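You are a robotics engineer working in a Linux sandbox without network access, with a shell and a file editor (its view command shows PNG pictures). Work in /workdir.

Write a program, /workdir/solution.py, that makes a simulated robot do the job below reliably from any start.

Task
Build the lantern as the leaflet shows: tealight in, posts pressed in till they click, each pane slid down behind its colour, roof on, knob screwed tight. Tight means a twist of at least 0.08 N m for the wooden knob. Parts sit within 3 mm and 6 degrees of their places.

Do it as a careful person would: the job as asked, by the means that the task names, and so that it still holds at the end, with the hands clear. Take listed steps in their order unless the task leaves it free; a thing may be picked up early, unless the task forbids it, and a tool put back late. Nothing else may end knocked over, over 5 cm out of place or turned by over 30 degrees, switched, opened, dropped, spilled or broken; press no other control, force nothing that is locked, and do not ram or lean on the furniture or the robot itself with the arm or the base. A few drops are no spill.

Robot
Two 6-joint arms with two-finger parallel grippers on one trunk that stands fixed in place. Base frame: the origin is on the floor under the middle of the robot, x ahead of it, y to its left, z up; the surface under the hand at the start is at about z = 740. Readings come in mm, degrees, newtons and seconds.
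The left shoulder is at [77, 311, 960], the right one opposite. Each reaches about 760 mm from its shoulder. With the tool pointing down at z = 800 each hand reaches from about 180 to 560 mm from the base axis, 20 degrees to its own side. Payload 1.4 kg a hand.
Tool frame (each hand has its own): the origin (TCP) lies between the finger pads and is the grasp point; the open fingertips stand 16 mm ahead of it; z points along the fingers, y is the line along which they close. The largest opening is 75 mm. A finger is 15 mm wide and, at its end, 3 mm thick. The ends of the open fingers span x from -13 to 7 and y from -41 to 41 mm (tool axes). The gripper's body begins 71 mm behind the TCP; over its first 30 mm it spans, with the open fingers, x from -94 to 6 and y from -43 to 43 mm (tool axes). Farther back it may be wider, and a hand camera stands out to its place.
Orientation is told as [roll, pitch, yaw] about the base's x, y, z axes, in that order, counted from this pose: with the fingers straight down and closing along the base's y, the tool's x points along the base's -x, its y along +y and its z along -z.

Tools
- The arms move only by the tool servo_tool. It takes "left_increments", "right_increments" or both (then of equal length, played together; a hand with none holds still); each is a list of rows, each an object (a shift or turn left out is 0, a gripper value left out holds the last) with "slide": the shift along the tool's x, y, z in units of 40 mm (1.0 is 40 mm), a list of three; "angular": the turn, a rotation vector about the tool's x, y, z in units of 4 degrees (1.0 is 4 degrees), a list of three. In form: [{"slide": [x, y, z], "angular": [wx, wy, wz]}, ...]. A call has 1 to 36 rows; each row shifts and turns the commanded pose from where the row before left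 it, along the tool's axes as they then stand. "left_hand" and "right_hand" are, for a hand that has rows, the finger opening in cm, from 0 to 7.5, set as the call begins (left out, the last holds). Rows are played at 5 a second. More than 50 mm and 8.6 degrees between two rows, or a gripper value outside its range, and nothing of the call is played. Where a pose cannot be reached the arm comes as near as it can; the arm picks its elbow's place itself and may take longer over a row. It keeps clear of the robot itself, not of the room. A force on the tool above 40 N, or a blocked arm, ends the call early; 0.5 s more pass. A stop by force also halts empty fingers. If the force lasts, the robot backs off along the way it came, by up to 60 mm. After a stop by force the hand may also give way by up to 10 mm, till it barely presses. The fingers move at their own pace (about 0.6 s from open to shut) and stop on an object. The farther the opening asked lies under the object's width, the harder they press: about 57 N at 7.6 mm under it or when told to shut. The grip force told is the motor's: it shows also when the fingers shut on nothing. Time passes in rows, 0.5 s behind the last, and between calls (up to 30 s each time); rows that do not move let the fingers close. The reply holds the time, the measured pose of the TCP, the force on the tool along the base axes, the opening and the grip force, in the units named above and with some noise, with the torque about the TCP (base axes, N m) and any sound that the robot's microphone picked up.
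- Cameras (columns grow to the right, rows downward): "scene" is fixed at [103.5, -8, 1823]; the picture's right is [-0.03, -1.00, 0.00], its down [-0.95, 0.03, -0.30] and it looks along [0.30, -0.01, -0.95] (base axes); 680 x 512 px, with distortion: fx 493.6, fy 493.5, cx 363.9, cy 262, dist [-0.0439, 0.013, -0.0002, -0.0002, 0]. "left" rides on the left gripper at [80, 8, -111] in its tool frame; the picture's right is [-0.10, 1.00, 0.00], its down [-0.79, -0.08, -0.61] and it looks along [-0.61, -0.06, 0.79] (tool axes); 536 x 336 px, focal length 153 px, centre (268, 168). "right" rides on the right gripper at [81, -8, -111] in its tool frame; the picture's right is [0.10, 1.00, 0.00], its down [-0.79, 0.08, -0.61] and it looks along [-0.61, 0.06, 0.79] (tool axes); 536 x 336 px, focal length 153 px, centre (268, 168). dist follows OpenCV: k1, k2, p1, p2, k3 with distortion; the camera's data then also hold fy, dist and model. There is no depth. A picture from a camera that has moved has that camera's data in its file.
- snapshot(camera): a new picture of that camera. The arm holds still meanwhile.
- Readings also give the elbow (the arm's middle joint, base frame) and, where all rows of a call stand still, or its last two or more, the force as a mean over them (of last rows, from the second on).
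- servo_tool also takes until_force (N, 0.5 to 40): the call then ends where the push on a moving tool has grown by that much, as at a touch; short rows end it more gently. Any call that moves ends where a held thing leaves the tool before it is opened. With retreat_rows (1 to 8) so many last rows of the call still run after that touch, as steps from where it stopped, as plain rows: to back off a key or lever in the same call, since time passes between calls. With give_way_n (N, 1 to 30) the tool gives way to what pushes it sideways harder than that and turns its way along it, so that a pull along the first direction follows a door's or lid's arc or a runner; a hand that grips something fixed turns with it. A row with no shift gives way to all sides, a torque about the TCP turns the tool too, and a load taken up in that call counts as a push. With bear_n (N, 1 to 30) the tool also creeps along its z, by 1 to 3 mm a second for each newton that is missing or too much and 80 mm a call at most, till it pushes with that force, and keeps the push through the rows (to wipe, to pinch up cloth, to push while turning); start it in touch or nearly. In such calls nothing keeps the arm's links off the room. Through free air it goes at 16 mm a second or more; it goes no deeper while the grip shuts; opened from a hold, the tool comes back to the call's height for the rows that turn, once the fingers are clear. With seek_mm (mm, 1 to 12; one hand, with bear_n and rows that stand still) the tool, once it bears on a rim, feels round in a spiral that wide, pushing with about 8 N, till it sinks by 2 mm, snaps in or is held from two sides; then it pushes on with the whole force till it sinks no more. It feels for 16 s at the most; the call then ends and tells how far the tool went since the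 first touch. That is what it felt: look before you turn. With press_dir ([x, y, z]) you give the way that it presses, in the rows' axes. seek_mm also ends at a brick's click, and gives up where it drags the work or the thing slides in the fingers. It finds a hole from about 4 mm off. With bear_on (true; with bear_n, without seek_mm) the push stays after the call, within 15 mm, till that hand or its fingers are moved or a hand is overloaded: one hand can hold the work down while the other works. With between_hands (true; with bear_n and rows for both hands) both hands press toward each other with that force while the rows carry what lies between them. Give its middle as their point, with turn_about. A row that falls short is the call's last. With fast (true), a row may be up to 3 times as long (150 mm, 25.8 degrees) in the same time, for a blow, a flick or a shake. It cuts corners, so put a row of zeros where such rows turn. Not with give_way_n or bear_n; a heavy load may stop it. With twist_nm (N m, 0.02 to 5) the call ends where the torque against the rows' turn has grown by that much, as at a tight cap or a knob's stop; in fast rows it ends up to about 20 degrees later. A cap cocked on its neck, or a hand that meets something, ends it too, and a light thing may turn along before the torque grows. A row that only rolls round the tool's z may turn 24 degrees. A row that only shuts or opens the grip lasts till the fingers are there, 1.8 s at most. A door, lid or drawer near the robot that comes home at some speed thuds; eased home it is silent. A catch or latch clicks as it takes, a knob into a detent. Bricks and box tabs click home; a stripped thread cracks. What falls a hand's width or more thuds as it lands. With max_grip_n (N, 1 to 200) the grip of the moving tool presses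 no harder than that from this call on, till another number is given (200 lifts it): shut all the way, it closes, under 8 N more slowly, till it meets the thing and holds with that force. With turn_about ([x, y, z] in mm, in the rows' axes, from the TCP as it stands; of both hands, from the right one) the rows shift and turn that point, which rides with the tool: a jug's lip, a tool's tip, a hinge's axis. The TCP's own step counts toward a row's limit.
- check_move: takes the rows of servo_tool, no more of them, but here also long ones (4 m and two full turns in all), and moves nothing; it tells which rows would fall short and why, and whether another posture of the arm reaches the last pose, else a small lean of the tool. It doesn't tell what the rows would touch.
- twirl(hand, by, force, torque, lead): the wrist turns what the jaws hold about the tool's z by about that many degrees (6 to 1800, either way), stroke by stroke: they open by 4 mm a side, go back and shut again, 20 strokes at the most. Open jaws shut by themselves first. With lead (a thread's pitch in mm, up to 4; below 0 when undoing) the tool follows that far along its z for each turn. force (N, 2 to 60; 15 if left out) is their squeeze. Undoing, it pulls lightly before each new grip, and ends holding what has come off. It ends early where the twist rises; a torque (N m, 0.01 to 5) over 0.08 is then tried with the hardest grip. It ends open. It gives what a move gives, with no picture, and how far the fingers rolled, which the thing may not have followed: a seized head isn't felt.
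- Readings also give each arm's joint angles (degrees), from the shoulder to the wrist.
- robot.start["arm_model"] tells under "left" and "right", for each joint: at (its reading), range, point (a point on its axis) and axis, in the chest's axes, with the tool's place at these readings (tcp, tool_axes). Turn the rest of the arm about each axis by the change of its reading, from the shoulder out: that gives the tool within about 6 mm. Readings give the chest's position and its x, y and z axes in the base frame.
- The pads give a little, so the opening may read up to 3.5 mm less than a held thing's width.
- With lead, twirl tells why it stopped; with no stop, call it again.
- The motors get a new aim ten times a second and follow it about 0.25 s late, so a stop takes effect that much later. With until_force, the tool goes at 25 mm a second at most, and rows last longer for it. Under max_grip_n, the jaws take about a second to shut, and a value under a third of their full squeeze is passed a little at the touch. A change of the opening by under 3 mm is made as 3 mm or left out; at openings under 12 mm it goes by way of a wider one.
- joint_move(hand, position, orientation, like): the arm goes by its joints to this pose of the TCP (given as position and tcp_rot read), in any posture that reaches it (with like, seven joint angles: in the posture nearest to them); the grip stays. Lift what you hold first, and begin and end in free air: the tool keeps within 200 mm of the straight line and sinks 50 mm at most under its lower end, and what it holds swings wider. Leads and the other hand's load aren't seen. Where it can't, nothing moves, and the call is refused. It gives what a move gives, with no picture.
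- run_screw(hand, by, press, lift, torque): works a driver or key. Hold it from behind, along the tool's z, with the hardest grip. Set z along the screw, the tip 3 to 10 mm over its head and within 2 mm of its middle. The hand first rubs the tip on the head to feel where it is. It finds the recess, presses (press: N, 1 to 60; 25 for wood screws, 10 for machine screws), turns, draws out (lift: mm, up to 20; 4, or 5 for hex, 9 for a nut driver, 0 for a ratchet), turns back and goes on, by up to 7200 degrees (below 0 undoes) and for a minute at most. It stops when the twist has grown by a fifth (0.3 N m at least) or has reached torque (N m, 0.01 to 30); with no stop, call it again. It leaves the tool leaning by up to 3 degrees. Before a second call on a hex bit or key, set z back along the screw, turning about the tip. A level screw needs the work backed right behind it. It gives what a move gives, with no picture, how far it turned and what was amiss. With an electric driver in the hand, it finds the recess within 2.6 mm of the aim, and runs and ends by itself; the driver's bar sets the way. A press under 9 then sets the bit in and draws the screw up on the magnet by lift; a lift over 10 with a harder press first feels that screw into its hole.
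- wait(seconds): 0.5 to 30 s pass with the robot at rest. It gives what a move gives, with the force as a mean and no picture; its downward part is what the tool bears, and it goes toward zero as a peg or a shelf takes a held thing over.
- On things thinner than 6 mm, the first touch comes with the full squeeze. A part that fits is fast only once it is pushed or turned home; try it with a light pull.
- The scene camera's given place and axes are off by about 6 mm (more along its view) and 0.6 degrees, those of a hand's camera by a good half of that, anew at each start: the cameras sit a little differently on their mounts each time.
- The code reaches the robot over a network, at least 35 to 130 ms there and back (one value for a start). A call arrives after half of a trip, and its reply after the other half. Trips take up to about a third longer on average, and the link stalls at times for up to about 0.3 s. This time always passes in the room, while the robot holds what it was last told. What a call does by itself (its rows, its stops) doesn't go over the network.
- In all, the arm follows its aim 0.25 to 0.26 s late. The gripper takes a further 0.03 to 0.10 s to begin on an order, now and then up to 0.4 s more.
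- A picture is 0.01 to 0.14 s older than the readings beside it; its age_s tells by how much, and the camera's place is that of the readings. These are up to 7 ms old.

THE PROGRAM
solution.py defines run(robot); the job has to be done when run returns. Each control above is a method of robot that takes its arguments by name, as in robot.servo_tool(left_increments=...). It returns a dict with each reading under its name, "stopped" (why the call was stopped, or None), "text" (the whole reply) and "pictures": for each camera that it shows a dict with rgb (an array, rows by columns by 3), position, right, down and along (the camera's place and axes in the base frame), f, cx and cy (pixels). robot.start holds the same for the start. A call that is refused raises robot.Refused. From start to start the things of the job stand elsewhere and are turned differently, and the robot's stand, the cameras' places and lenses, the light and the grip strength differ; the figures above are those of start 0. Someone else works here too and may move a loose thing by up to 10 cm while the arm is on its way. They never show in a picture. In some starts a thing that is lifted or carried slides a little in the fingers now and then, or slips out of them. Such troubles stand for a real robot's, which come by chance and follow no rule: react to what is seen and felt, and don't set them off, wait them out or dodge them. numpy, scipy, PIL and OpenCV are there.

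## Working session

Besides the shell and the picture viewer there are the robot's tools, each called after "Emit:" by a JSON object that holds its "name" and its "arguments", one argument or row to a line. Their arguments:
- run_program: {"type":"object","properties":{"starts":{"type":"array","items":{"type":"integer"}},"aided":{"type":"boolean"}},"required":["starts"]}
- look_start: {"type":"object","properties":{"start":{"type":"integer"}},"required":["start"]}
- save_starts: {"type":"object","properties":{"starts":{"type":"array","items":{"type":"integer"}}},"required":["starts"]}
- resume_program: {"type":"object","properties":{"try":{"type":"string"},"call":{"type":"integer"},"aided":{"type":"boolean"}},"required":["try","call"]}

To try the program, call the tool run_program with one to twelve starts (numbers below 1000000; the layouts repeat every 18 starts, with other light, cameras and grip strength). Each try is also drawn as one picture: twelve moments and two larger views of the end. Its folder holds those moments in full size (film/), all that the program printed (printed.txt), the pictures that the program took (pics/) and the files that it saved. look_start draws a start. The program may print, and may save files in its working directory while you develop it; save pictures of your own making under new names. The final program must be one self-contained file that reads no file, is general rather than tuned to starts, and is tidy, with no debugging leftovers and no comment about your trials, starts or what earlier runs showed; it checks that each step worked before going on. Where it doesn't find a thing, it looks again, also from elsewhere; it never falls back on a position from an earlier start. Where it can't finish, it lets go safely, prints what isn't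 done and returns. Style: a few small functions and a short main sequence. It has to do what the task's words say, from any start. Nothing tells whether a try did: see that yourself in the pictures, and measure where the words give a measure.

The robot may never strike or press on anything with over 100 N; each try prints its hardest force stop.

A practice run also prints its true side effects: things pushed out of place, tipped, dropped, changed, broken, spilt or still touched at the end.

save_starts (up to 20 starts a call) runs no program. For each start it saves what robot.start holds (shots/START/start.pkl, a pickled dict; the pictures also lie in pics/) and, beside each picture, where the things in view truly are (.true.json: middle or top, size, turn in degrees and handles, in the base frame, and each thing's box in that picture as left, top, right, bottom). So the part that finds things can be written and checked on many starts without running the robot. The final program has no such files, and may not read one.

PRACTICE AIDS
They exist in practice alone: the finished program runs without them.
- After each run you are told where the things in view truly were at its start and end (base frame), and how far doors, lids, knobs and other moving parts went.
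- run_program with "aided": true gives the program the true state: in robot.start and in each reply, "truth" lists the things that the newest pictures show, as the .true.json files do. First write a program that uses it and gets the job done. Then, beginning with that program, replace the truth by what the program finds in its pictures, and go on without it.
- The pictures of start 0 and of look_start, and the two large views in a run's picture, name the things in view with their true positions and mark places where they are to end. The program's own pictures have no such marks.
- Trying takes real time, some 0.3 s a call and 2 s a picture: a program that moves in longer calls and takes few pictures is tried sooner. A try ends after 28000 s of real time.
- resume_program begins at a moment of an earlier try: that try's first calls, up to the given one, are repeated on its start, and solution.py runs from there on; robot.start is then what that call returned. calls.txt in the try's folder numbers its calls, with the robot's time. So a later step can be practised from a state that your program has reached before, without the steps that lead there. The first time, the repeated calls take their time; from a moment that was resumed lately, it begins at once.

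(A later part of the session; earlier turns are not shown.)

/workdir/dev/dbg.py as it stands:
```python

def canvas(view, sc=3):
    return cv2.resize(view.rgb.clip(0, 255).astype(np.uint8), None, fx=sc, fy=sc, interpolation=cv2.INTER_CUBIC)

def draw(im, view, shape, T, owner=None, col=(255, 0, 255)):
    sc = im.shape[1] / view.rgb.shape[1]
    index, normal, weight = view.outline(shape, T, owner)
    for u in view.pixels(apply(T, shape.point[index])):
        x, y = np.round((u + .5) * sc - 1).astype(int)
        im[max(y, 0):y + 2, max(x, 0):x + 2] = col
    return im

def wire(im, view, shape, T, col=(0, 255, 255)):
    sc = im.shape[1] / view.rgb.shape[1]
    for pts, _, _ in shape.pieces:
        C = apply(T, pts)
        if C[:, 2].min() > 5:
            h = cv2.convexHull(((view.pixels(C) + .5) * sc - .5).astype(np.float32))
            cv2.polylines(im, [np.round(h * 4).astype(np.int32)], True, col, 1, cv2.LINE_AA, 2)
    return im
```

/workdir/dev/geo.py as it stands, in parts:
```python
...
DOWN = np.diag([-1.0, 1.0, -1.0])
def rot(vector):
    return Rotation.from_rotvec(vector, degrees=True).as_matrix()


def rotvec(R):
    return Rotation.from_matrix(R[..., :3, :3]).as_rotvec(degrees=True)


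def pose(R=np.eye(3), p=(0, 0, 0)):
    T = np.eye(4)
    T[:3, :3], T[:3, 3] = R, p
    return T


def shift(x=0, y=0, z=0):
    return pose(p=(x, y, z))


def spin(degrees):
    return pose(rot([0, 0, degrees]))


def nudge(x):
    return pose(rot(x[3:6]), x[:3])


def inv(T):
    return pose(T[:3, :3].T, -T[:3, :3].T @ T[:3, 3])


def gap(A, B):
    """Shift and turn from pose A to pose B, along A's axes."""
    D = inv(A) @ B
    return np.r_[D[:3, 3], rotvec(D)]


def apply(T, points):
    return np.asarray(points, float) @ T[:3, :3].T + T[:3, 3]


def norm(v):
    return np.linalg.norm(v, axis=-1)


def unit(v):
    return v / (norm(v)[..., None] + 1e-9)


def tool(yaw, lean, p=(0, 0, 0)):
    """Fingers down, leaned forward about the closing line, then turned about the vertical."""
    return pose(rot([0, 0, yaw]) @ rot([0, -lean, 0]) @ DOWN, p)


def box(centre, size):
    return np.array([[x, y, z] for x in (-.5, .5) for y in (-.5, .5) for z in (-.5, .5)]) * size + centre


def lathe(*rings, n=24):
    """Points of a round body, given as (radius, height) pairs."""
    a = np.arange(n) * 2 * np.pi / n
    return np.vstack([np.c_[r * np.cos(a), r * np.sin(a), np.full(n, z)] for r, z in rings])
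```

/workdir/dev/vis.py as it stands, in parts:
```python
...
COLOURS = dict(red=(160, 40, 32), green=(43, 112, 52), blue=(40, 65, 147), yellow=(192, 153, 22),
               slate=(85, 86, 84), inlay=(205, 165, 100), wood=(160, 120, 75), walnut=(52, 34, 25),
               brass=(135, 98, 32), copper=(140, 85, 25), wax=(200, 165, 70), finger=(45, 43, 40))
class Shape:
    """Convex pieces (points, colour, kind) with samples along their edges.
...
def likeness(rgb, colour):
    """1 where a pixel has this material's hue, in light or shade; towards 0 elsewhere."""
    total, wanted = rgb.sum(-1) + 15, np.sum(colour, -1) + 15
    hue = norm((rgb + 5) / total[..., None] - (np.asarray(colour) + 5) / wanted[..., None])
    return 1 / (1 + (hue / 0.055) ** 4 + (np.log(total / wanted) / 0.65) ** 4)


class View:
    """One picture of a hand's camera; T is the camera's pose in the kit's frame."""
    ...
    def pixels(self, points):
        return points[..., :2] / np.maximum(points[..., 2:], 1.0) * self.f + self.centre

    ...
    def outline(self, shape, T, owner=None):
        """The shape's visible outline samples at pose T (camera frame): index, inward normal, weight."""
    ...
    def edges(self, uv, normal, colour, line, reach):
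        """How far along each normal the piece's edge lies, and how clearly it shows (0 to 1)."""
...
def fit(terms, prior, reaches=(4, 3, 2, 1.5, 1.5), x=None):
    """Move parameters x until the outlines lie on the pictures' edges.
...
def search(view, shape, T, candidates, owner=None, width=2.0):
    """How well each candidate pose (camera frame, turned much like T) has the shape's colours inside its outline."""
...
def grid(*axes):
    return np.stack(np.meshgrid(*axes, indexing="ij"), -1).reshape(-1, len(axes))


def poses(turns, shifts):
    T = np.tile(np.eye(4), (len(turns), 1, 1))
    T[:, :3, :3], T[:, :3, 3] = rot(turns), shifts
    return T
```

View /workdir/tmp/a.png

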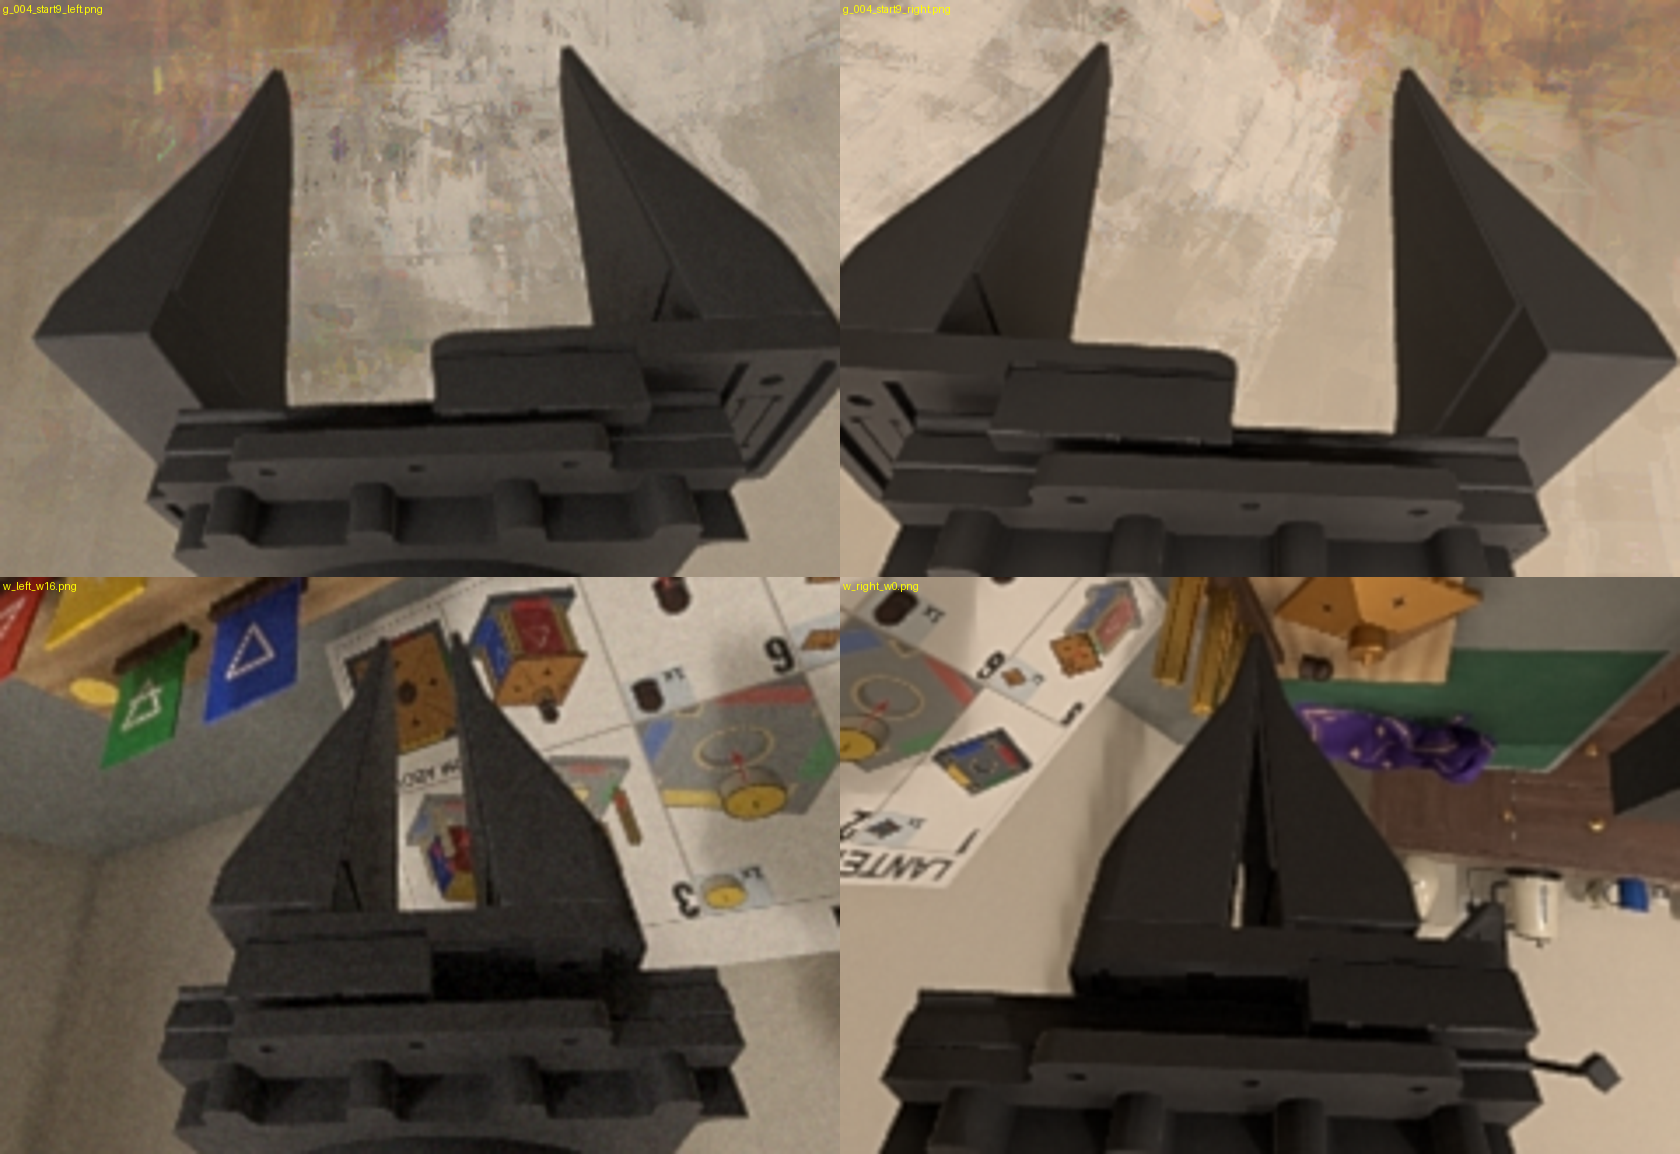

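```bash
cd /workdir/dev && cat > models.py <<'E'

# ------------------------------------------------------------------ the kit and the hand
# The kit's frame has its origin in the middle of the lantern base's top; z is up, x away from the robot.

BOARD_TOP, TABLE_TOP = -20.0, -29.0
SOCKET = 44.15                      # the posts stand at +-SOCKET in x and y
BAR = 57.3                          # the middle of a colour bar
POST_RACK = [(68.0, 135.0 + 60 * k) for k in range(4)]
PANE_RACK = [(55.2, -160.0), (55.2, -270.0), (-45.0, -165.0), (-45.0, -275.0)]
PANE_COLOURS = ("red", "green", "blue", "yellow")


def kit_shape(sides):
    """Base, board and racks; sides names the colour bars counter-clockwise from +x."""
    pieces = [(box([0, 0, -10], [136, 136, 20]), "slate", "body"),
              (lathe((22.8, 0.2), n=48), "inlay", "line"),
              (box([0, 0.5, -24.5], [209.7, 800, 9]), "wood", "body"),
              (box([68.2, 226, -13.9], [35.7, 221, 12.2]), "walnut", "body")]
    pieces += [(box([x, y, -12.2], [19.6, 79.5, 15.6]), "walnut", "body") for x, y in PANE_RACK]
    for k, colour in enumerate(sides):
        pieces += [(apply(spin(90 * k), box([BAR, 0, 0.2], [16, 60, 0])), colour, "patch"),
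                   (apply(spin(90 * k), box([SOCKET, SOCKET, 0.2], [14, 14, 0])), "inlay", "line")]
    return Shape(*pieces)


POST = Shape((box([0, 0, 50], [16, 16, 100]), "brass", "body"))
PANES = {colour: Shape((box([0, 0, 49], [3, 78, 98]), colour, "body")) for colour in PANE_COLOURS}
LEAFLET = Shape((np.array([[x, y, z] for y in (-170, 250) for x, z in ((130, -29), (330, -29), (330, 240))]), "wood", "block"))

# A finger's cross-sections: z, front x, back x, inner y and outer y (beyond half the opening).
FINGER = np.array([[16, 2, -5, 0, 2.5], [-6, 4, -18, 0.3, 7], [-40, 6, -45, 1, 19], [-58, 6, -66, 1.5, 24], [-71, 6, -92, 2, 24.5]])


def finger_pieces(opening, kind, grow=0.0):
    pieces = []
    for side in (1, -1):
        cuts = [[[x, side * (opening / 2 + y), z] for x, y in ((front + grow, inner - grow), (front + grow, outer + grow),
                                                             (back - grow, inner - grow), (back - grow, inner + 2 + grow))]
                for z, front, back, inner, outer in FINGER + [[grow, 0, 0, 0, 0]]]
        pieces += [(np.array(a + b), "finger", kind) for a, b in zip(cuts, cuts[1:])]
    return pieces


def hand_shape(opening, grow=1.5):
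    body = [box([-44, 0, -86], [104, 100, 42]), box([-45, 0, -180], [76, 76, 160])]
    return Shape(*finger_pieces(opening, "block", grow), *[(b, "finger", "block") for b in body])

E
cat > arm.py <<'E'

# ------------------------------------------------------------------ the arms


class Trouble(Exception):
    """A step did not work out."""


class Kinematics:
    JOINTS = [0, 1, 3, 4, 5, 6]

    def __init__(self, start, side):
        model, chest = start["arm_model"][side], np.array(start["chest position"])
        self.at, self.range, self.point, self.axis = (np.array(model[k], float)[self.JOINTS]
                                                      for k in ("at", "range", "point", "axis"))
        self.point, self.axis = self.point + chest, unit(self.axis)
        self.range[2, 0] += 14      # keep the elbow bent
        self.home = pose(Rotation.from_matrix(np.array(model["tool_axes"]).T).as_matrix(), chest + model["tcp"])

    def forward(self, q):
        """The tool's pose, and how it shifts and turns along its own axes for a degree of each joint."""
        T, points, axes = np.eye(4), [], []
        for point, axis, R in zip(self.point, self.axis, rot(self.axis * (q - self.at)[:, None])):
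            points.append(apply(T, point))
            axes.append(T[:3, :3] @ axis)
            T = T @ pose(R, point - R @ point)
        T = T @ self.home
        shifts = np.radians(np.cross(axes, T[:3, 3] - np.array(points)))
        return T, np.hstack([shifts @ T[:3, :3], np.array(axes) @ T[:3, :3]]).T

    def solve(self, goal, q):
        """Joint angles for a pose and the degrees left to the nearest limit (below 0: out of reach)."""
        scale = np.array([1, 1, 1, 4, 4, 4.0])
        for _ in range(25):
            T, J = self.forward(q)
            error, J = gap(T, goal) * scale, J * scale[:, None]
            if norm(error) < 0.1:
                return q, min((q - self.range[:, 0]).min(), (self.range[:, 1] - q).min())
            step = np.linalg.solve(J.T @ J + 0.05 * np.eye(6), J.T @ error)
            q = np.clip(q + step * min(1, 30 / np.abs(step).max()), *self.range.T)
        return q, -norm(error)


class Drift:
    """Learns how the true tool pose differs from its reading: joint offsets, a misplaced kit and a smooth rest."""

    def __init__(self):
        self.seen = []

    @staticmethod
    def causes(T, J):
        R, kit = T[:3, :3], np.zeros((6, 6))
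        kit[:3, :3], kit[3:, 3:] = R.T, R.T
        kit[:3, 3:] = R.T @ np.radians(np.cross(np.eye(3), T[:3, 3])).T
        return np.hstack([J * [1, 1, 1.2, 2, 2, 3], kit * [12, 12, 5, 0.3, 0.3, 3], np.diag([1.5, 1.5, 1.5, 0.5, 0.5, 0.5])])

    @staticmethod
    def covariance(q1, causes1, q2, causes2):
        near = np.exp(-.5 * (norm(q1[:, None] - q2) / 30) ** 2)
        return causes1 @ causes2.T + np.kron(near, np.diag([1, 1, 1, 0.2, 0.2, 0.2]) ** 2)

    def add(self, q, causes, error, spread):
        self.seen = self.seen[:4] + self.seen[4:][-45:] + [(q, causes, error, spread)]
        q, causes, error, spread = zip(*self.seen)
        self.q, self.all_causes = np.array(q), np.vstack(causes)
        K = self.covariance(self.q, self.all_causes, self.q, self.all_causes)
        for k, S in enumerate(spread):
            play = 0.15 if k == len(q) - 1 else 0.4
            K[6 * k:6 * k + 6, 6 * k:6 * k + 6] += S + np.diag(play * np.array([1, 1, 1, .25, .25, .25])) ** 2
        self.inverse = np.linalg.inv(K)
        self.weights = self.inverse @ np.concatenate(error)

    def predict(self, q, causes):
        own = self.covariance(q[None], causes, q[None], causes)
        if not self.seen:
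            return np.zeros(6), own
        cross = self.covariance(q[None], causes, self.q, self.all_causes)
        return cross @ self.weights, own - cross @ self.inverse @ cross.T


class Arm:
    """One arm. Poses given to it are true poses in the kit's frame."""

    def __init__(self, robot, side, bench):
        self.robot, self.side, self.bench = robot, side, bench
        self.sign = 1 if side == "left" else -1
        self.kin, self.drift = Kinematics(robot.start, side), Drift()
        self.note(robot.start)
        self.command, self.opening = self.reading, self.width
        self.given_mount = inv(self.reading) @ View(robot.start["pictures"][side]).read
        self.mount, self.held, self.grip = self.given_mount, None, None

    def note(self, reply):
        self.reply = reply
        turn = Rotation.from_euler("xyz", reply[self.side + "_tcp_rot"], degrees=True).as_matrix()
        self.reading = pose(turn @ DOWN, reply[self.side + "_position"])
        self.q = np.array(reply[self.side + "_joint angles"])[Kinematics.JOINTS]
        self.width, self.force = reply[self.side + "_grip_width"], np.array(reply[self.side + "_wrist_force"])

    def estimate(self, reading, q):
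        T = inv(self.bench.frame) @ reading
        causes = Drift.causes(T, self.kin.forward(q)[1])
        return (T, causes) + self.drift.predict(q, causes)

    @property
    def T(self):
        T, _, error, _ = self.estimate(self.reading, self.q)
        return T @ nudge(error)

    def aim(self, goal, q=None):
        """The reading at which the tool truly is at the goal, its joint angles and their margin."""
        reading, q = self.bench.frame @ goal, self.q if q is None else q
        for _ in range(3):
            q, margin = self.kin.solve(reading, q)
            reading = self.bench.frame @ goal @ inv(nudge(self.estimate(reading, q)[2]))
        return reading, q, margin

    def play(self, waypoints, step=30.0, turn=7.0, rest=0, **options):
        """Run the commanded pose through the waypoints (readings) in straight pieces."""
        path = [self.command]
        for goal in waypoints:
            start, d = path[-1], gap(path[-1], goal)
            n = int(np.ceil(max(norm(d[:3]) / step, norm(d[3:]) / turn, 1e-3)))
            path += [start @ nudge(d * (k + 1) / n) for k in range(n)]
        path += [path[-1]] * rest
        options[self.side + "_hand"] = self.opening / 10
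        for k in range(0, len(path) - 1, 36):
            part = path[k:k + 37]
            rows = [{"slide": (d[:3] / 40).tolist(), "angular": (d[3:] / 4).tolist()} for d in map(gap, part, part[1:])]
            self.note(self.robot.servo_tool(**{self.side + "_increments": rows}, **options))
            self.command = part[-1]
            if self.reply["stopped"]:
                self.command = self.reading
                return False
        return True

    def line(self, *goals, **options):
        return self.play([self.aim(goal)[0] for goal in goals], **options)

    def swing(self, goal):
        """Go by the joints, so that every pose on the way is within reach."""
        reading, q, margin = self.aim(goal)
        if margin < 0:
            raise Trouble(f"the {self.side} arm cannot reach its goal")
        steps = np.linspace(self.q, q, int(np.abs(q - self.q).max() / 6) + 2)[1:-1]
        return self.play([self.kin.forward(s)[0] for s in steps] + [reading], step=45, turn=8.4)

    def settle(self, goal, within=0.4, tries=6):
        """Trim the command until friction no longer keeps the tool off the goal."""
        wanted = self.aim(goal)[0]
        for _ in range(tries):
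            error = gap(self.reading, wanted)
            if norm(error[:3]) < within and norm(error[3:]) < within:
                break
            self.play([self.command @ nudge(0.7 * error)])

    def fingers(self, opening, **options):
        self.opening = opening
        self.play([], rest=4, **options)

    def snapshot(self):
        view = View(self.robot.snapshot(camera=self.side)["pictures"][self.side])
        self.reading = view.read @ inv(self.given_mount)
        return view

    def locate(self, view):
        """Find where the camera stands from the kit's edges, and learn from it."""
        T, causes, error, spread = self.estimate(self.reading, self.q)
        kit, x = self.bench.kit, np.zeros(6)
        prior = 4 * spread + np.diag([1, 1, 1, .3, .3, .3]) ** 2

        def camera(x):
            return T @ nudge(error + x) @ self.mount

        self.bench.furnish(view, self, camera(x))
        if np.trace(spread[3:, 3:]) > 1:
            turns = grid(*[np.arange(-7, 7.1, 1)] * 2, np.arange(-6, 6.1, 2))
            candidates = poses(turns, 0) @ inv(camera(x))
            best = candidates[search(view, kit, inv(camera(x)), candidates).argmax()]
            x = gap(T, inv(best) @ inv(self.mount)) - error
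            x = fit(lambda x: [(view, kit, inv(camera(x)), None)], prior, (7, 6, 5, 4), x)[0]
            self.bench.furnish(view, self, camera(x))
        x, spread, view.found = fit(lambda x: [(view, kit, inv(camera(x)), None)], prior, x=x)
        if view.found > 0.35:
            self.drift.add(self.q, causes, error + x, spread)
        view.T = self.T @ self.mount
        self.bench.furnish(view, self, view.T)
        return view

    def look(self):
        return self.locate(self.snapshot())


class Part:
    def __init__(self, name, shape, T):
        self.name, self.shape, self.T = name, shape, T


class Bench:
    """What is known of the kit: its frame, its parts, and the two arms."""

    def __init__(self, robot):
        self.frame, self.kit, self.parts = np.eye(4), None, []
        self.left, self.right = Arm(robot, "left", self), Arm(robot, "right", self)

    def furnish(self, view, arm, camera):
        """Tell a picture what may hide things in it."""
        back, held = inv(camera), [a.held for a in (self.left, self.right)]
        view.blockers = [(part, part.shape, back @ part.T) for part in self.parts if part not in held]
        view.blockers.append((self, self.kit, back))
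        for a in (self.left, self.right):
            hand = inv(a.mount) if a is arm else back @ a.T
            view.blockers.append((a, hand_shape(a.width), hand))
            if a.held:
                view.blockers.append((a.held, a.held.shape, hand @ a.grip))


def blobs(view, colour, least=12):
    """Middles and areas (pixels) of the picture's patches of this colour."""
    mask = likeness(cv2.GaussianBlur(view.rgb, (0, 0), 0.8), COLOURS[colour]) > 0.4
    _, _, stats, middles = cv2.connectedComponentsWithStats(mask.astype(np.uint8), connectivity=4)
    keep = stats[1:, cv2.CC_STAT_AREA] >= least
    return middles[1:][keep], stats[1:, cv2.CC_STAT_AREA][keep]


def on_plane(view, camera, uv, z):
    """Where the rays through these pixels meet the level plane at height z."""
    rays = np.c_[(uv - view.centre) / view.f, np.ones(len(uv))] @ camera[:3, :3].T
    return camera[:3, 3] + rays * ((z - camera[2, 3]) / np.minimum(rays[:, 2], -1e-3))[:, None]


def base_in(view, height):
    """The base's frame and its bar colours, from four patches that lie round a square of the right size."""
    spots = [on_plane(view, view.read, blobs(view, colour)[0], height) for colour in PANE_COLOURS]
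    if min(map(len, spots)) == 0:
        return None
    picks = grid(*[np.arange(len(s)) for s in spots])
    points = np.stack([s[picks[:, k]] for k, s in enumerate(spots)], 1)
    arms = (points - points.mean(1, keepdims=True)) @ [1, 1j, 0]
    yaw = np.angle((arms ** 4).sum(1)) / 4
    side = np.round((np.angle(arms) - yaw[:, None]) / (np.pi / 2)).astype(int) % 4
    error = np.abs(arms - BAR * np.exp(1j * (yaw[:, None] + side * np.pi / 2))).max(1)
    error[(np.sort(side) != np.arange(4)).any(1)] = np.inf
    k = error.argmin()
    if error[k] > 14:
        return None
    return shift(*points[k].mean(0)) @ spin(np.degrees(yaw[k])), [PANE_COLOURS[i] for i in np.argsort(side[k])]

E
cat > dev.py <<'E'

import pickle, time
np.set_printoptions(precision=1, suppress=True, linewidth=200)
LOG = []
def keep(name, view, **kw):
    LOG.append(dict(name=name, rgb=view.rgb.astype(np.uint8), T=view.T, read=view.read, **kw))
def dump():
    pickle.dump(LOG, open("log.pkl", "wb"))
def show(a, tag="", goal=None):
    T = a.T
    print(tag, a.side[0], "t %.0f" % a.reply["t"], "at", T[:3, 3], "" if goal is None else "off %s %s" % (T[:3, 3] - goal[:3, 3], rotvec(T @ inv(goal))),
          "lag", a.reading[:3, 3] - a.command[:3, 3], "F", a.force, "w", a.width, a.reply["stopped"] or "", [l for l in a.reply["text"].split("\n") if "sound" in l or "hear" in l])
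E
cat > e3.py <<'E'

def tips(a, views):
    img = np.percentile([v.rgb for v in views], 90, axis=0)
    v = views[0]
    LOG.append(dict(name="grip", side=a.side, rgb=img.astype(np.uint8), mount=a.given_mount))

def run(robot):
    b = Bench(robot); L, R = b.left, b.right
    for a in (L, R):
        a.swing(tool(-25 * a.sign, 10, (350, 170 * a.sign, 1000)))
    v = L.snapshot()
    b.frame, sides = base_in(v, 769)
    print(b.frame, sides)
    b.kit = kit_shape(sides)
    b.parts = [Part("post", POST, shift(x, y, -8)) for x, y in POST_RACK] + [Part("pane", PANES["red"], shift(x + 1, y, -20)) for x, y in PANE_RACK]
    for a in (L, R):
        vs = []
        for y, l, p in ((-25, 10, (-100, 150, 220)), (-50, 35, (-40, 120, 170)), (-10, 35, (-60, 140, 170))):
            a.swing(tool(y * a.sign, l, np.multiply(p, [1, a.sign, 1])))
            v = a.look(); vs.append(v)
            print(a.side, v.found, gap(inv(b.frame) @ a.reading, a.T))
        tips(a, vs)
    # the right camera looks at the left fingers
    R.swing(tool(60, 30, (-30, -140, 200)))
    L.swing(tool(0, 35, (-10, 40, 150)))
    for w in (75, 0):
        L.fingers(w)
        vl = L.look(); vr = R.look()
        keep("side", vr, other=vl.T, TL=L.T, w=w, mount=L.mount); keep("own", vl)
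    R.swing(tool(80, 45, (-10, -70, 130)))
    vl = L.look(); vr = R.look(); keep("side", vr, other=vl.T, TL=L.T, w=0, mount=L.mount)
    R.swing(tool(60, 30, (-30, -140, 200)))
    L.fingers(45)
    L.swing(tool(0, 45, (30, 135, 140)))
    v = L.look(); print(v.found)
    g = tool(0, 45, (68 - 25, 135, 80 + 25))
    L.line(g); L.settle(g); show(L, "pre", g)
    v = L.look(); print(v.found); show(L, "pre", g); keep("pre", v)
    g = tool(0, 45, (66, 135, 80))
    L.line(g); show(L, "at", g)
    for i in range(5):
        L.settle(g, 0.01, 1); show(L, "at", g)
    v = L.look(); print(v.found); show(L, "at", g); keep("at", v)
    L.fingers(0); show(L, "shut", g); print(L.reply["text"])
    v = L.look(); print(v.found); show(L, "shut", g); keep("shut", v)
    L.grip = inv(L.T) @ b.parts[0].T; L.held = b.parts[0]
    L.line(shift(z=30) @ g, step=8); show(L, "up")
    v = L.look(); keep("up", v, P=L.T @ L.grip)
    g = shift(-SOCKET, SOCKET, 25) @ inv(L.grip)
    L.line(shift(z=20) @ g, g); L.settle(g); show(L, "over", g)
    v = L.look(); show(L, "over", g); keep("over", v, P=L.T @ L.grip)
    R.swing(tool(70, 30, (-30, -30, 110)))
    v = R.look(); keep("watch", v, P=L.T @ L.grip)
    dump()
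E
cat geo.py vis.py models.py arm.py dbg.py dev.py e3.py > ../solution.py; cat > t1.py <<'E'
import pickle,sys
for f in ('geo','vis','models','arm','dbg'): exec(open(f+'.py').read())
np.set_printoptions(precision=1,suppress=True,linewidth=200)
D=pickle.load(open(f'../runs/004_start1/log2.pkl','rb'))
class Rb: start=D['start']
b=Bench(Rb)
import time
for e in D['log']:
    v=View(e['pic'])
    if b.kit is None:
        b.frame,sides=base_in(v,769); print(b.frame,sides); b.kit=kit_shape(sides)
        b.parts = [Part("post", POST, shift(x, y, -8)) for x, y in POST_RACK] + [Part("pane", PANES["red"], shift(x + 1, y, -20)) for x, y in PANE_RACK]
    a=getattr(b,e['side']); a.note(e['r']); T0=a.T; t=time.time()
    a.locate(v); print(e['side'],e['name'],'%.2f %.2fs'%(v.found,time.time()-t),gap(T0,a.T), base_in(v,769) is not None)
E
python3 t1.py | awk 'NR<14 || NR%3==0'
```

```text
[[  1.   -0.1   0.  493.2]
 [  0.1   1.    0.    2.3]
 [  0.    0.    1.  769. ]
 [  0.    0.    0.    1. ]] ['yellow', 'green', 'red', 'blue']
left base 0.76 0.24s [ 2.8 -9.9 -2.5 -2.8 -0.3  0.4] True
left base 0.75 0.05s [ 0.5 -1.   0.1 -0.1  0.2 -0.1] True
left base 0.77 0.22s [ 1.2  8.4 -1.2 -0.8 -0.5  0.4] True
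left base 0.77 0.04s [ 1.3 -1.1  2.1 -0.1  0.   0.2] True
left base 0.74 0.05s [-0.4  2.4 -0.8  0.   0.2  0. ] False
left base 0.80 0.05s [-0.3  1.3 -0.4  0.1  0.  -0. ] True
left base 0.82 0.05s [ 0.1 -0.  -0.   0.1 -0.   0.1] True
left base 0.78 0.05s [-0.5  1.7 -0.9 -0.  -0.2  0.1] True
left base 0.75 0.04s [ 0.6  0.3  0.6 -0.1  0.1  0. ] False
left base 0.77 0.05s [ 0.3  0.5 -0.3  0.1  0.1 -0. ] True
left base 0.76 0.05s [ 0.5  0.6  0.6 -0.1  0.1 -0.1] True
left base 0.71 0.04s [ 0.1 -0.2 -0.1 -0.1  0.  -0. ] True
left base 0.76 0.05s [-0.4  0.3  0.4 -0.  -0.  -0. ] True
left w50 0.78 0.05s [-0.1 -0.1 -0.2  0.   0.   0. ] True
left w0 0.79 0.05s [-0.1 -0.  -0.   0.  -0.  -0. ] True
left parts 0.71 0.05s [ 0.2  1.   0.7  0.  -0.1 -0.2] False
left parts 0.74 0.05s [-0.5  0.5 -0.2  0.1 -0.1 -0.2] True
right base 0.82 0.04s [-0.3  0.8 -0.  -0.1 -0.1  0. ] False
right base 0.75 0.04s [ 0.  -1.9 -0.2  0.   0.1 -0.1] True
right base 0.81 0.04s [-0.3 -1.   0.3  0.  -0.  -0. ] True
right base 0.83 0.04s [ 0.5 -0.3  0.4  0.1  0.   0.1] True
right base 0.80 0.04s [ 0.3  0.   0.4  0.  -0.1 -0. ] True
right base 0.75 0.04s [-0.5  0.6  0.5  0.   0.1  0. ] False
right base 0.82 0.04s [-0.4 -0.3  1.1  0.  -0.1  0. ] True
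right w30 0.80 0.04s [-0.   0.1  0.2  0.   0.   0. ] True
right w75 0.80 0.04s [-0.  0.  0. -0. -0.  0.] True
right parts 0.74 0.04s [-0.  -1.   0.1 -0.  -0.1  0.3] False
```

```bash
cd /workdir/dev && cat > m8.py <<'E'
import pickle,sys
for f in ('geo','vis','models','arm','dbg'): exec(open(f+'.py').read())
np.set_printoptions(precision=1,suppress=True,linewidth=200)
def mount(st,side):
    turn = Rotation.from_euler("xyz", st[side + "_tcp_rot"], degrees=True).as_matrix()
    return inv(pose(turn @ DOWN, st[side + "_position"]))@View(st['pictures'][side]).read
groups=[]
for i in range(18):
    st=pickle.load(open(f'../shots/{i}/start.pkl','rb'))
    for side in ('left','right'):
        vs=[(View(st['pictures'][side]),75)]
        if i in (1,9):
            D=pickle.load(open(f'../runs/004_start{i}/log2.pkl','rb'))
            es=[e for e in D['log'] if e['side']==side]
            p=dict(es[0]['pic']); p['rgb']=np.percentile([e['pic']['rgb'] for e in es if e['name'] in('base','parts')],85,axis=0)
            vs+=[(View(p),75)]+[(View(e['pic']),int(e['name'][1:])) for e in es if e['name'] in('w50','w30','w16','w0')]
        groups.append(dict(vs=vs,M=mount(st,side),x=None,name=(i,side)))
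# silhouette polylines, tool frame, for the +y finger (y beyond half opening)
OUT=np.array([[2,2.5,16],[4,7,-6],[5,13,-23],[6,19,-40],[6,24,-58]],float)
INN=np.array([[-5,0,16],[-11,0,5],[-18,.3,-6],[-31,.6,-23],[-45,1,-40]],float)
def samples(P,w):
    O,I=P[:5],P[5:]
    pts=[];tan=[];sg=[]
    for s in (1,-1):
        for L,k in ((O,1),(I,-1)):
            for a,b in zip(L,L[1:]):
                if k==-1 and w<40: continue
                for t in np.linspace(.1,.9,7):
                    pts.append((a+(b-a)*t+[0,w/2,0])*[1,s,1]); tan.append((b-a)*[1,s,1]); sg.append([0,-s*k,0])
        if w>10:
            pts.append(((O[0]*.5+np.r_[O[0][0],0,16]*.5)+[0,w/2,0])*[1,s,1]); tan.append([0,1,0]); sg.append([0,0,-1])
    return np.array(pts),np.array(tan),np.array(sg,float)
def meas(v,M,P,w,reach):
    p,t,s=samples(P,w); T=inv(M)
    uv=v.pixels(apply(T,p)); n=unit((v.pixels(apply(T,p+unit(t)*.1))-uv)[:,::-1]*[1,-1])
    n*=np.sign(((v.pixels(apply(T,p+s*.1))-uv)*n).sum(1))[:,None]
    off,cl=v.edges(uv,n,np.tile(COLOURS['finger'],(len(p),1)),np.zeros(len(p),bool),reach)
    return uv,n,off,cl
P=np.vstack([OUT,INN]); P0=P.copy()
sig=np.array([[3,3,.01]]*5+[[5,.5,.01]]*5); sig[0]=[2,1,.3]; sig[5]=[2,.1,.3]
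for g in groups: g['x']=np.zeros(3)
for reach in (8,7,6,5,4,3,3,2,2,2):
    H=np.diag(1/sig.ravel()**2); b=H@(P0-P).ravel(); loc=[]; allr=[]
    for g in groups:
        A=[];Bm=[];o=[];W=[]
        for v,w in g['vs']:
            M=g['M']@shift(*g['x']); uv,n,off,cl=meas(v,M,P,w,reach)
            f=lambda M,P:((v.pixels(apply(inv(M),samples(P,w)[0]))-uv)*n).sum(1)/.01
            A.append(np.array([f(M@shift(*e*.01),P) for e in np.eye(3)]).T)
            Bm.append(np.array([f(M,P+e.reshape(10,3)*.01) for e in np.eye(30)]).T)
            o.append(off); W.append(cl/(1+(off/(reach/2))**2)*4*(4 if len(g['vs'])>1 else 1))
        A,Bm,o,W=np.vstack(A),np.vstack(Bm),np.concatenate(o),np.concatenate(W)
        K=np.diag(1/np.array([2,2,5.])**2)
        Ha=A.T@(A*W[:,None])+K; ba=A.T@(W*o)-K@g['x']; C=A.T@(Bm*W[:,None])
        H+=Bm.T@(Bm*W[:,None])-C.T@np.linalg.solve(Ha,C); b+=Bm.T@(W*o)-C.T@np.linalg.solve(Ha,ba); loc.append((Ha,ba,C))
        g['r']=np.median(abs(o[W>.5])); g['f']=np.mean((W>.5)&(abs(o)<.7))
    d=np.linalg.solve(H,b); P=P+d.reshape(10,3)
    for g,(Ha,ba,C) in zip(groups,loc): g['x']=g['x']+np.linalg.solve(Ha,ba-C@d)
print(P.round(2).tolist()); X=np.array([g['x'] for g in groups]); print(X.mean(0),X.std(0))
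for g in groups: print(g['name'],g['x'],'%.2f %.2f'%(g['r'],g['f']),end=' | ')
E
time python3 m8.py
```

```text
[[4.58, 1.5, 18.36], [2.71, 7.32, -6.0], [3.91, 13.17, -23.0], [3.1, 21.49, -40.01], [5.75, 23.23, -58.0], [-13.92, -0.06, 16.17], [-24.26, 0.23, 5.0], [-33.31, 0.81, -6.0], [-47.81, 1.66, -23.0], [-60.4, 2.03, -40.0]]
[ 1.  -1.7  7.5] [2.1 2.1 4.8]
(0, 'left') [ 3.5 -3.   6.1] 0.22 0.82 | (0, 'right') [ 0.1 -0.7  6. ] 0.16 0.89 | (1, 'left') [ 2.3 -4.3  1.2] 0.21 0.79 | (1, 'right') [-0.9  0.3 13.4] 0.25 0.76 | (2, 'left') [ 3.9 -0.5  2.3] 0.27 0.77 | (2, 'right') [-0.8  1.6 10.7] 0.17 0.75 | (3, 'left') [-0.1  0.3  4.7] 0.22 0.82 | (3, 'right') [ 4.7 -1.9  6.5] 0.19 0.74 | (4, 'left') [ 1.1 -1.9 10.2] 0.21 0.81 | (4, 'right') [-1.9 -3.3  1.2] 0.15 0.46 | (5, 'left') [1.9 1.3 6. ] 0.21 0.81 | (5, 'right') [-1.  -0.8  5.8] 0.21 0.89 | (6, 'left') [ 1.  -1.3  3.9] 0.18 0.81 | (6, 'right') [-2.9 -3.3  8.4] 0.12 0.78 | (7, 'left') [ 4.8 -0.8 20.5] 0.21 0.82 | (7, 'right') [-1.2 -3.4  0.7] 0.11 0.81 | (8, 'left') [0.9 0.9 6.6] 0.18 0.72 | (8, 'right') [-1.2  1.3 13.3] 0.27 0.74 | (9, 'left') [ 0.2 -3.2  9.3] 0.27 0.75 | (9, 'right') [ 1.6 -3.7 16.7] 0.25 0.76 | (10, 'left') [-0.8 -4.3  6.2] 0.22 0.85 | (10, 'right') [-0.2 -5.   4.7] 0.16 0.81 | (11, 'left') [ 0.9 -4.2  2.2] 0.22 0.81 | (11, 'right') [ 1.  -2.6  9.1] 0.14 0.81 | (12, 'left') [-0.5 -1.5  1.3] 0.17 0.84 | (12, 'right') [ 2.6 -0.4 15.4] 0.14 0.86 | (13, 'left') [-0.5 -5.   3.1] 0.20 0.79 | (13, 'right') [1.4 0.8 9.1] 0.19 0.85 | (14, 'left') [ 2.7 -0.4 13.7] 0.26 0.78 | (14, 'right') [ 1.9 -2.4 14.8] 0.11 0.82 | (15, 'left') [ 3.9 -3.8  6.6] 0.12 0.77 | (15, 'right') [-2.4 -2.2  4.8] 0.15 0.77 | (16, 'left') [4.9 0.9 3.6] 0.18 0.76 | (16, 'right') [ 3.5  1.1 10.6] 0.10 0.84 | (17, 'left') [3.4 0.2 5.5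] 0.19 0.80 | (17, 'right') [-1.1 -5.4  4.7] 0.13 0.87 | 
real	0m12.667s
user	0m12.594s
sys	0m0.268s
```

```bash
cd /workdir/dev && python3 - <<'E'
s=open('m8.py').read()
s=s.replace("OUT=np.array([[2,2.5,16],[4,7,-6],[5,13,-23],[6,19,-40],[6,24,-58]],float)","OUT=np.array([[5,3,16],[6,7,-6],[6,12,-23],[6,19,-40],[6,25,-60]],float)")
s=s.replace("INN=np.array([[-5,0,16],[-11,0,5],[-18,.3,-6],[-31,.6,-23],[-45,1,-40]],float)","INN=np.array([[-5,0,16],[-15,0,5],[-24,.3,-6],[-38,.6,-23],[-52,1,-40]],float)")
s=s.replace("    d=np.linalg.solve(H,b); P=","    Cm=np.mean([np.linalg.solve(Ha,C) for Ha,ba,C in loc],0); m0=np.mean([g['x']+np.linalg.solve(Ha,ba) for g,(Ha,ba,C) in zip(groups,loc)],0); H+=Cm.T@Cm*300; b+=Cm.T@m0*300\n    d=np.linalg.solve(H,b); P=")
s=s.replace("(8,7,6,5,4,3,3,2,2,2)","(8,7,6,5,4,4,3,3,3,2,2,2,2)")
s+='''
ims=[]
for k in (2,19):
  g=groups[k]
  for v,w in g['vs'][1:4:2]:
    im=canvas(v,4); uv,n,off,cl=meas(v,g['M']@shift(*g['x']),P,w,2)
    for u in uv: x,y=np.round((u+.5)*4-1).astype(int); im[y:y+2,x:x+2]=(255,0,255)
    ims.append(im[135*4:240*4,160*4:380*4])
cv2.imwrite('../tmp/a.png',np.vstack([np.hstack(ims[:2]),np.hstack(ims[2:])])[...,::-1])
'''
open('m8.py','w').write(s)
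E
python3 m8.py
```

```text
[[5.08, 3.22, 15.04], [5.88, 5.73, -6.01], [7.1, 10.21, -23.0], [7.02, 17.9, -40.0], [8.18, 24.12, -60.0], [-5.13, 0.22, 15.97], [-14.81, 0.03, 5.0], [-23.68, 0.33, -6.0], [-38.15, 1.22, -23.0], [-52.13, 1.99, -40.0]]
[ 1.  -0.1  0.2] [2.  2.1 4.8]
(0, 'left') [ 3.2 -1.5 -1. ] 0.21 0.88 | (0, 'right') [ 0.5  0.9 -1.4] 0.15 0.90 | (1, 'left') [ 2.  -2.6 -6.4] 0.23 0.82 | (1, 'right') [-0.5  1.9  5.7] 0.27 0.83 | (2, 'left') [ 3.6  1.1 -5.1] 0.28 0.82 | (2, 'right') [-0.4  3.2  3.5] 0.18 0.84 | (3, 'left') [-0.5  1.8 -2.4] 0.18 0.85 | (3, 'right') [ 5.1 -0.3 -1. ] 0.14 0.76 | (4, 'left') [ 0.7 -0.3  2.6] 0.19 0.89 | (4, 'right') [-1.5 -1.8 -5.8] 0.15 0.53 | (5, 'left') [ 1.5  2.8 -1.2] 0.23 0.85 | (5, 'right') [-0.6  0.8 -1.5] 0.22 0.90 | (6, 'left') [ 0.6  0.2 -3.4] 0.17 0.89 | (6, 'right') [-2.5 -1.8  1.1] 0.11 0.84 | (7, 'left') [ 4.5  0.8 13.2] 0.27 0.83 | (7, 'right') [-0.8 -1.9 -6.6] 0.17 0.80 | (8, 'left') [ 0.5  2.6 -0.9] 0.15 0.77 | (8, 'right') [-0.9  2.8  6.1] 0.26 0.85 | (9, 'left') [-0.2 -1.6  1.8] 0.29 0.81 | (9, 'right') [ 1.9 -2.1  9.2] 0.26 0.78 | (10, 'left') [-1.2 -2.8 -1.1] 0.15 0.90 | (10, 'right') [ 0.2 -3.4 -2.7] 0.13 0.83 | (11, 'left') [ 0.6 -2.6 -5. ] 0.26 0.86 | (11, 'right') [ 1.4 -1.1  2.1] 0.18 0.83 | (12, 'left') [-0.8 -0.  -6. ] 0.16 0.91 | (12, 'right') [2.9 1.2 8.3] 0.23 0.92 | (13, 'left') [-0.9 -3.6 -3.9] 0.14 0.88 | (13, 'right') [1.8 2.4 1.8] 0.23 0.89 | (14, 'left') [2.3 1.2 6.4] 0.19 0.83 | (14, 'right') [ 2.2 -0.9  7.5] 0.13 0.91 | (15, 'left') [ 3.6 -2.3 -0.6] 0.16 0.84 | (15, 'right') [-2.  -0.6 -2.5] 0.17 0.83 | (16, 'left') [ 4.6  2.5 -3.6] 0.15 0.82 | (16, 'right') [3.9 2.6 3.2] 0.14 0.92 | (17, 'left') [ 3.1  1.4 -1.2] 0.24 0.86 | (17, 'right') [-0.8 -3.8 -2.6] 0.15 0.93 | 
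```

View /workdir/tmp/a.png

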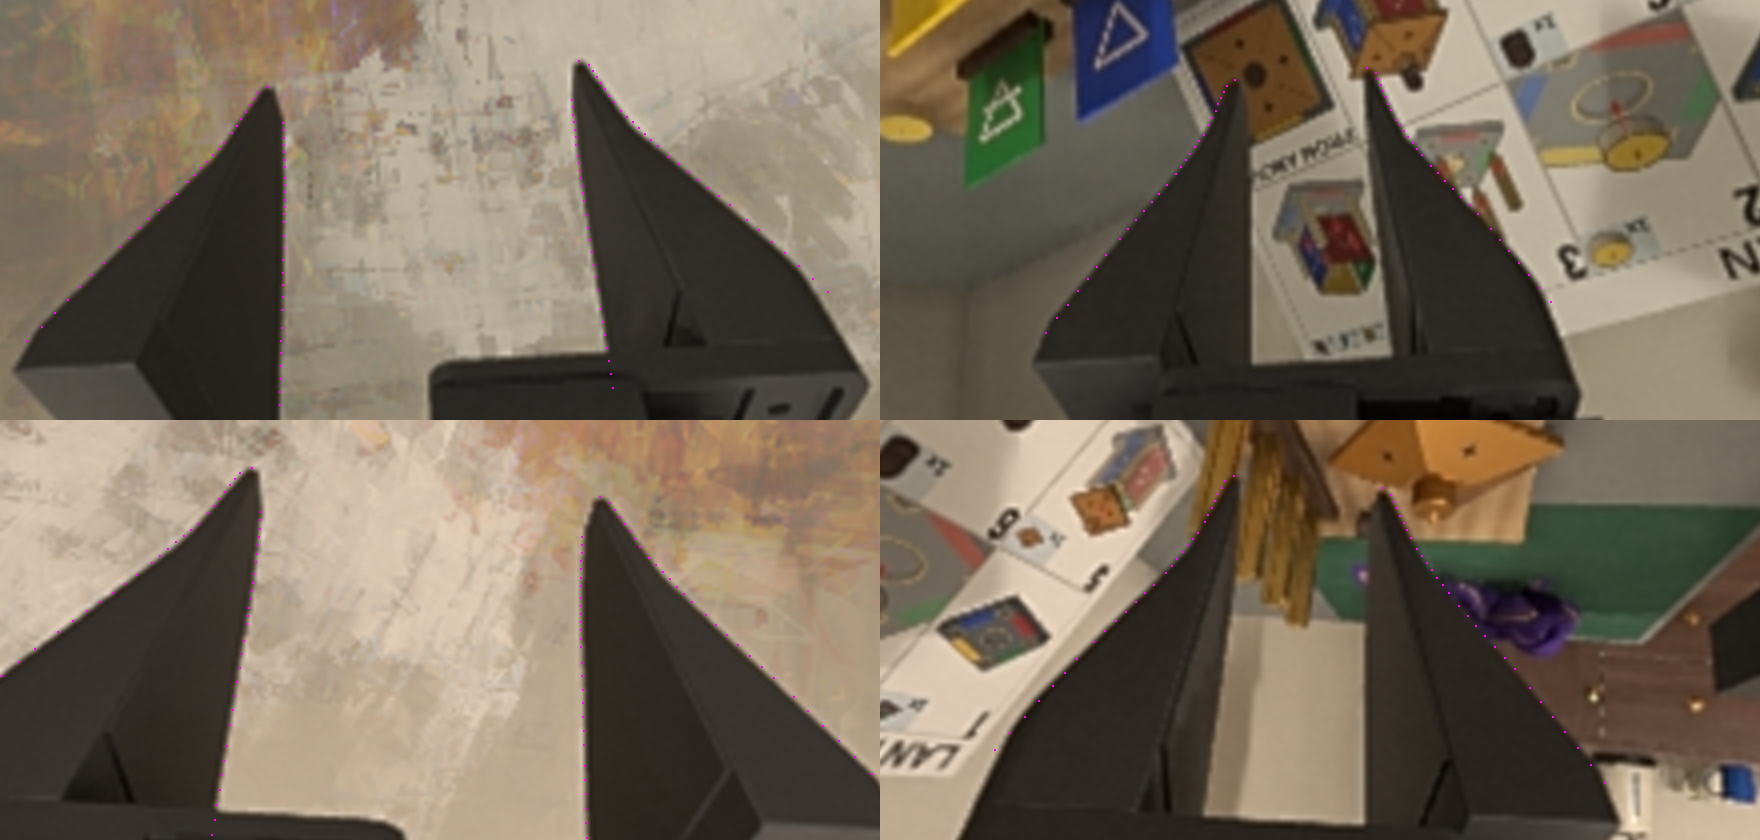

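```bash
cd /workdir/dev && python3 - <<'E'
s=open('models.py').read()
import re
s=re.sub(r"FINGER = np.array\(.*\n","""FINGER = np.array([[15.5, 5.1, -5.3, 0.1, 3.1], [5, 5.5, -14.8, 0.1, 4.4], [-6, 5.9, -23.7, 0.3, 5.7],
                   [-23, 7.1, -38.1, 1.2, 10.2], [-40, 7, -52.1, 2, 17.9], [-60, 8, -72, 2.5, 24.5], [-71, 8, -92, 2.5, 25]])
""",s)
s=s.replace('''def finger_pieces(opening, kind, grow=0.0):''','''def finger_pieces(opening, kind, grow=0.0, sections=FINGER):''')
s=s.replace("(back - grow, inner + 2 + grow))]","(back - grow, inner + 0.5 + grow))]").replace("in FINGER + [[grow, 0, 0, 0, 0]]]","in sections + [grow, 0, 0, 0, 0]]")
open('models.py','w').write(s)
s=open('arm.py').read()
s=s.replace('''    def locate(self, view):''','''    def find_fingers(self, views):
        """The camera sits a little off its given place: measure by how much from the fingers' outline."""
        fingers = Shape(*finger_pieces(self.width, "body", sections=FINGER[:5]), step=2)
        given = inv(self.given_mount)
        offsets = grid(*[np.arange(-8, 8.1, 1.6)] * 2, np.arange(-18, 18.1, 3))
        candidates = poses(0 * offsets, offsets) @ given
        x = offsets[sum(search(view, fingers, given, candidates) for view in views).argmax()]
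        x, _, found = fit(lambda x: [(view, fingers, shift(*x) @ given, None) for view in views], np.diag([9, 9, 36.0]), x=x)
        self.mount = self.given_mount @ shift(*-x)
        return found > 0.25

    def locate(self, view):''')
open('arm.py','w').write(s)
s=open('e3.py').read()
s=s.replace("    v = L.snapshot()\n","    for a in (R, L):\n        v = a.snapshot(); print(a.find_fingers([v, View(robot.start['pictures'][a.side])]), gap(a.given_mount, a.mount))\n")
s=s.replace("        tips(a, vs)\n","")
open('e3.py','w').write(s)
E
cat > t2.py <<'E'
import pickle,sys
for f in ('geo','vis','models','arm','dbg'): exec(open(f+'.py').read())
np.set_printoptions(precision=1,suppress=True,linewidth=200)
for i in range(10):
    class Rb: start=pickle.load(open(f'../shots/{i}/start.pkl','rb'))
    b=Bench(Rb)
    for a in (b.left,b.right): print(i,a.find_fingers([View(Rb.start['pictures'][a.side])]),gap(a.given_mount,a.mount)[:3],end=' ')
    print()
E
python3 t2.py; cat geo.py vis.py models.py arm.py dbg.py dev.py e3.py > ../solution.py
```

```text
0 True [ 3.2 -1.4 -1.2] 0 True [ 0.5  0.8 -1.1] 
1 True [ 2.  -2.5 -7. ] 1 True [-0.5  1.9  5.4] 
2 True [ 3.6  1.2 -5.5] 2 True [-0.4  3.2  3.4] 
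3 True [-0.4  2.  -2.8] 3 True [ 5.1 -0.1 -1.3] 
4 True [0.7 0.  1.8] 4 False [ 1.  -6.8 18.3] 
5 True [ 1.6  3.1 -1.7] 5 True [-0.7  1.  -1.8] 
6 True [ 0.6  0.5 -3.7] 6 False [-2.3 -5.  11.5] 
7 True [ 4.6  0.9 13. ] 7 True [-0.9 -1.6 -6.9] 
8 True [ 0.5  2.6 -1.3] 8 True [-0.8  3.   5.6] 
9 True [-0.2 -1.4  1.5] 9 True [ 1.9 -1.9  8.8] 
```

Emit:
{"name": "run_program", "arguments": {
  "starts": [2]
}}

```text
start 2: the program crashed; ended at 4 s after 4 calls; force stops 0; side effects: none; picture: runs/005_start2/film.png
truly, at the start (base frame, mm): beeswax tealight middle [510.0, -380.0, 756.0], turned -113.0 degrees; red glass pane middle [442.0, -265.0, 798.0], turned -90.0 degrees; blue glass pane middle [542.0, -150.0, 798.0], turned -90.0 degrees; yellow glass pane middle [442.0, -155.0, 798.0], turned -90.0 degrees; green glass pane middle [542.0, -260.0, 798.0], turned -90.0 degrees; lantern roof middle [434.0, 234.0, 777.0], turned -61.0 degrees; grooved lantern post middle [553.0, 325.0, 807.0], turned -90.0 degrees; grooved lantern post middle [553.0, 265.0, 807.0], turned -90.0 degrees; grooved lantern post middle [553.0, 205.0, 807.0], turned -90.0 degrees; grooved lantern post middle [553.0, 145.0, 807.0], turned -90.0 degrees; wooden knob middle [505.0, 380.0, 766.0], turned -90.0 degrees; purple moon cloth middle [418.0, 605.0, 763.0], its own corners [[350.0, 643.0, 740.0], [337.0, 532.0, 741.0], [557.0, 514.0, 740.0], [476.0, 714.0, 740.0]], 38% lying open; slate lantern base middle [485.0, 10.0, 759.0], turned -90.0 degrees; lantern board middle [485.0, 10.0, 752.0], turned -90.0 degrees
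truly, at the end (base frame, mm): beeswax tealight middle [510.0, -380.0, 756.0], turned -113.0 degrees; red glass pane middle [442.0, -265.0, 798.0], turned -90.0 degrees; blue glass pane middle [542.0, -150.0, 798.0], turned -90.0 degrees; yellow glass pane middle [442.0, -155.0, 798.0], turned -90.0 degrees; green glass pane middle [542.0, -260.0, 798.0], turned -90.0 degrees; lantern roof middle [434.0, 234.0, 777.0], turned -61.0 degrees; grooved lantern post middle [553.0, 325.0, 807.0], turned -90.0 degrees; grooved lantern post middle [553.0, 265.0, 807.0], turned -90.0 degrees; grooved lantern post middle [553.0, 205.0, 807.0], turned -90.0 degrees; grooved lantern post middle [553.0, 145.0, 807.0], turned -90.0 degrees; wooden knob middle [505.0, 380.0, 766.0], turned -90.0 degrees; slate lantern base middle [485.0, 10.0, 759.0], turned -90.0 degrees; lantern board middle [485.0, 10.0, 752.0], turned -90.0 degrees; lantern leaflet middle [724.0, 57.0, 873.0], turned -92.0 degrees
True [-0.4  3.2  3.4  0.   0.   0. ]
True [ 3.6  1.  -4.9  0.   0.   0. ]
Traceback (most recent call last):
  File "solution.py", line 596, in run
    b.frame, sides = base_in(v, 769)
    ^^^^^^^^^^^^^^
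TypeError: cannot unpack non-iterable NoneType object
```

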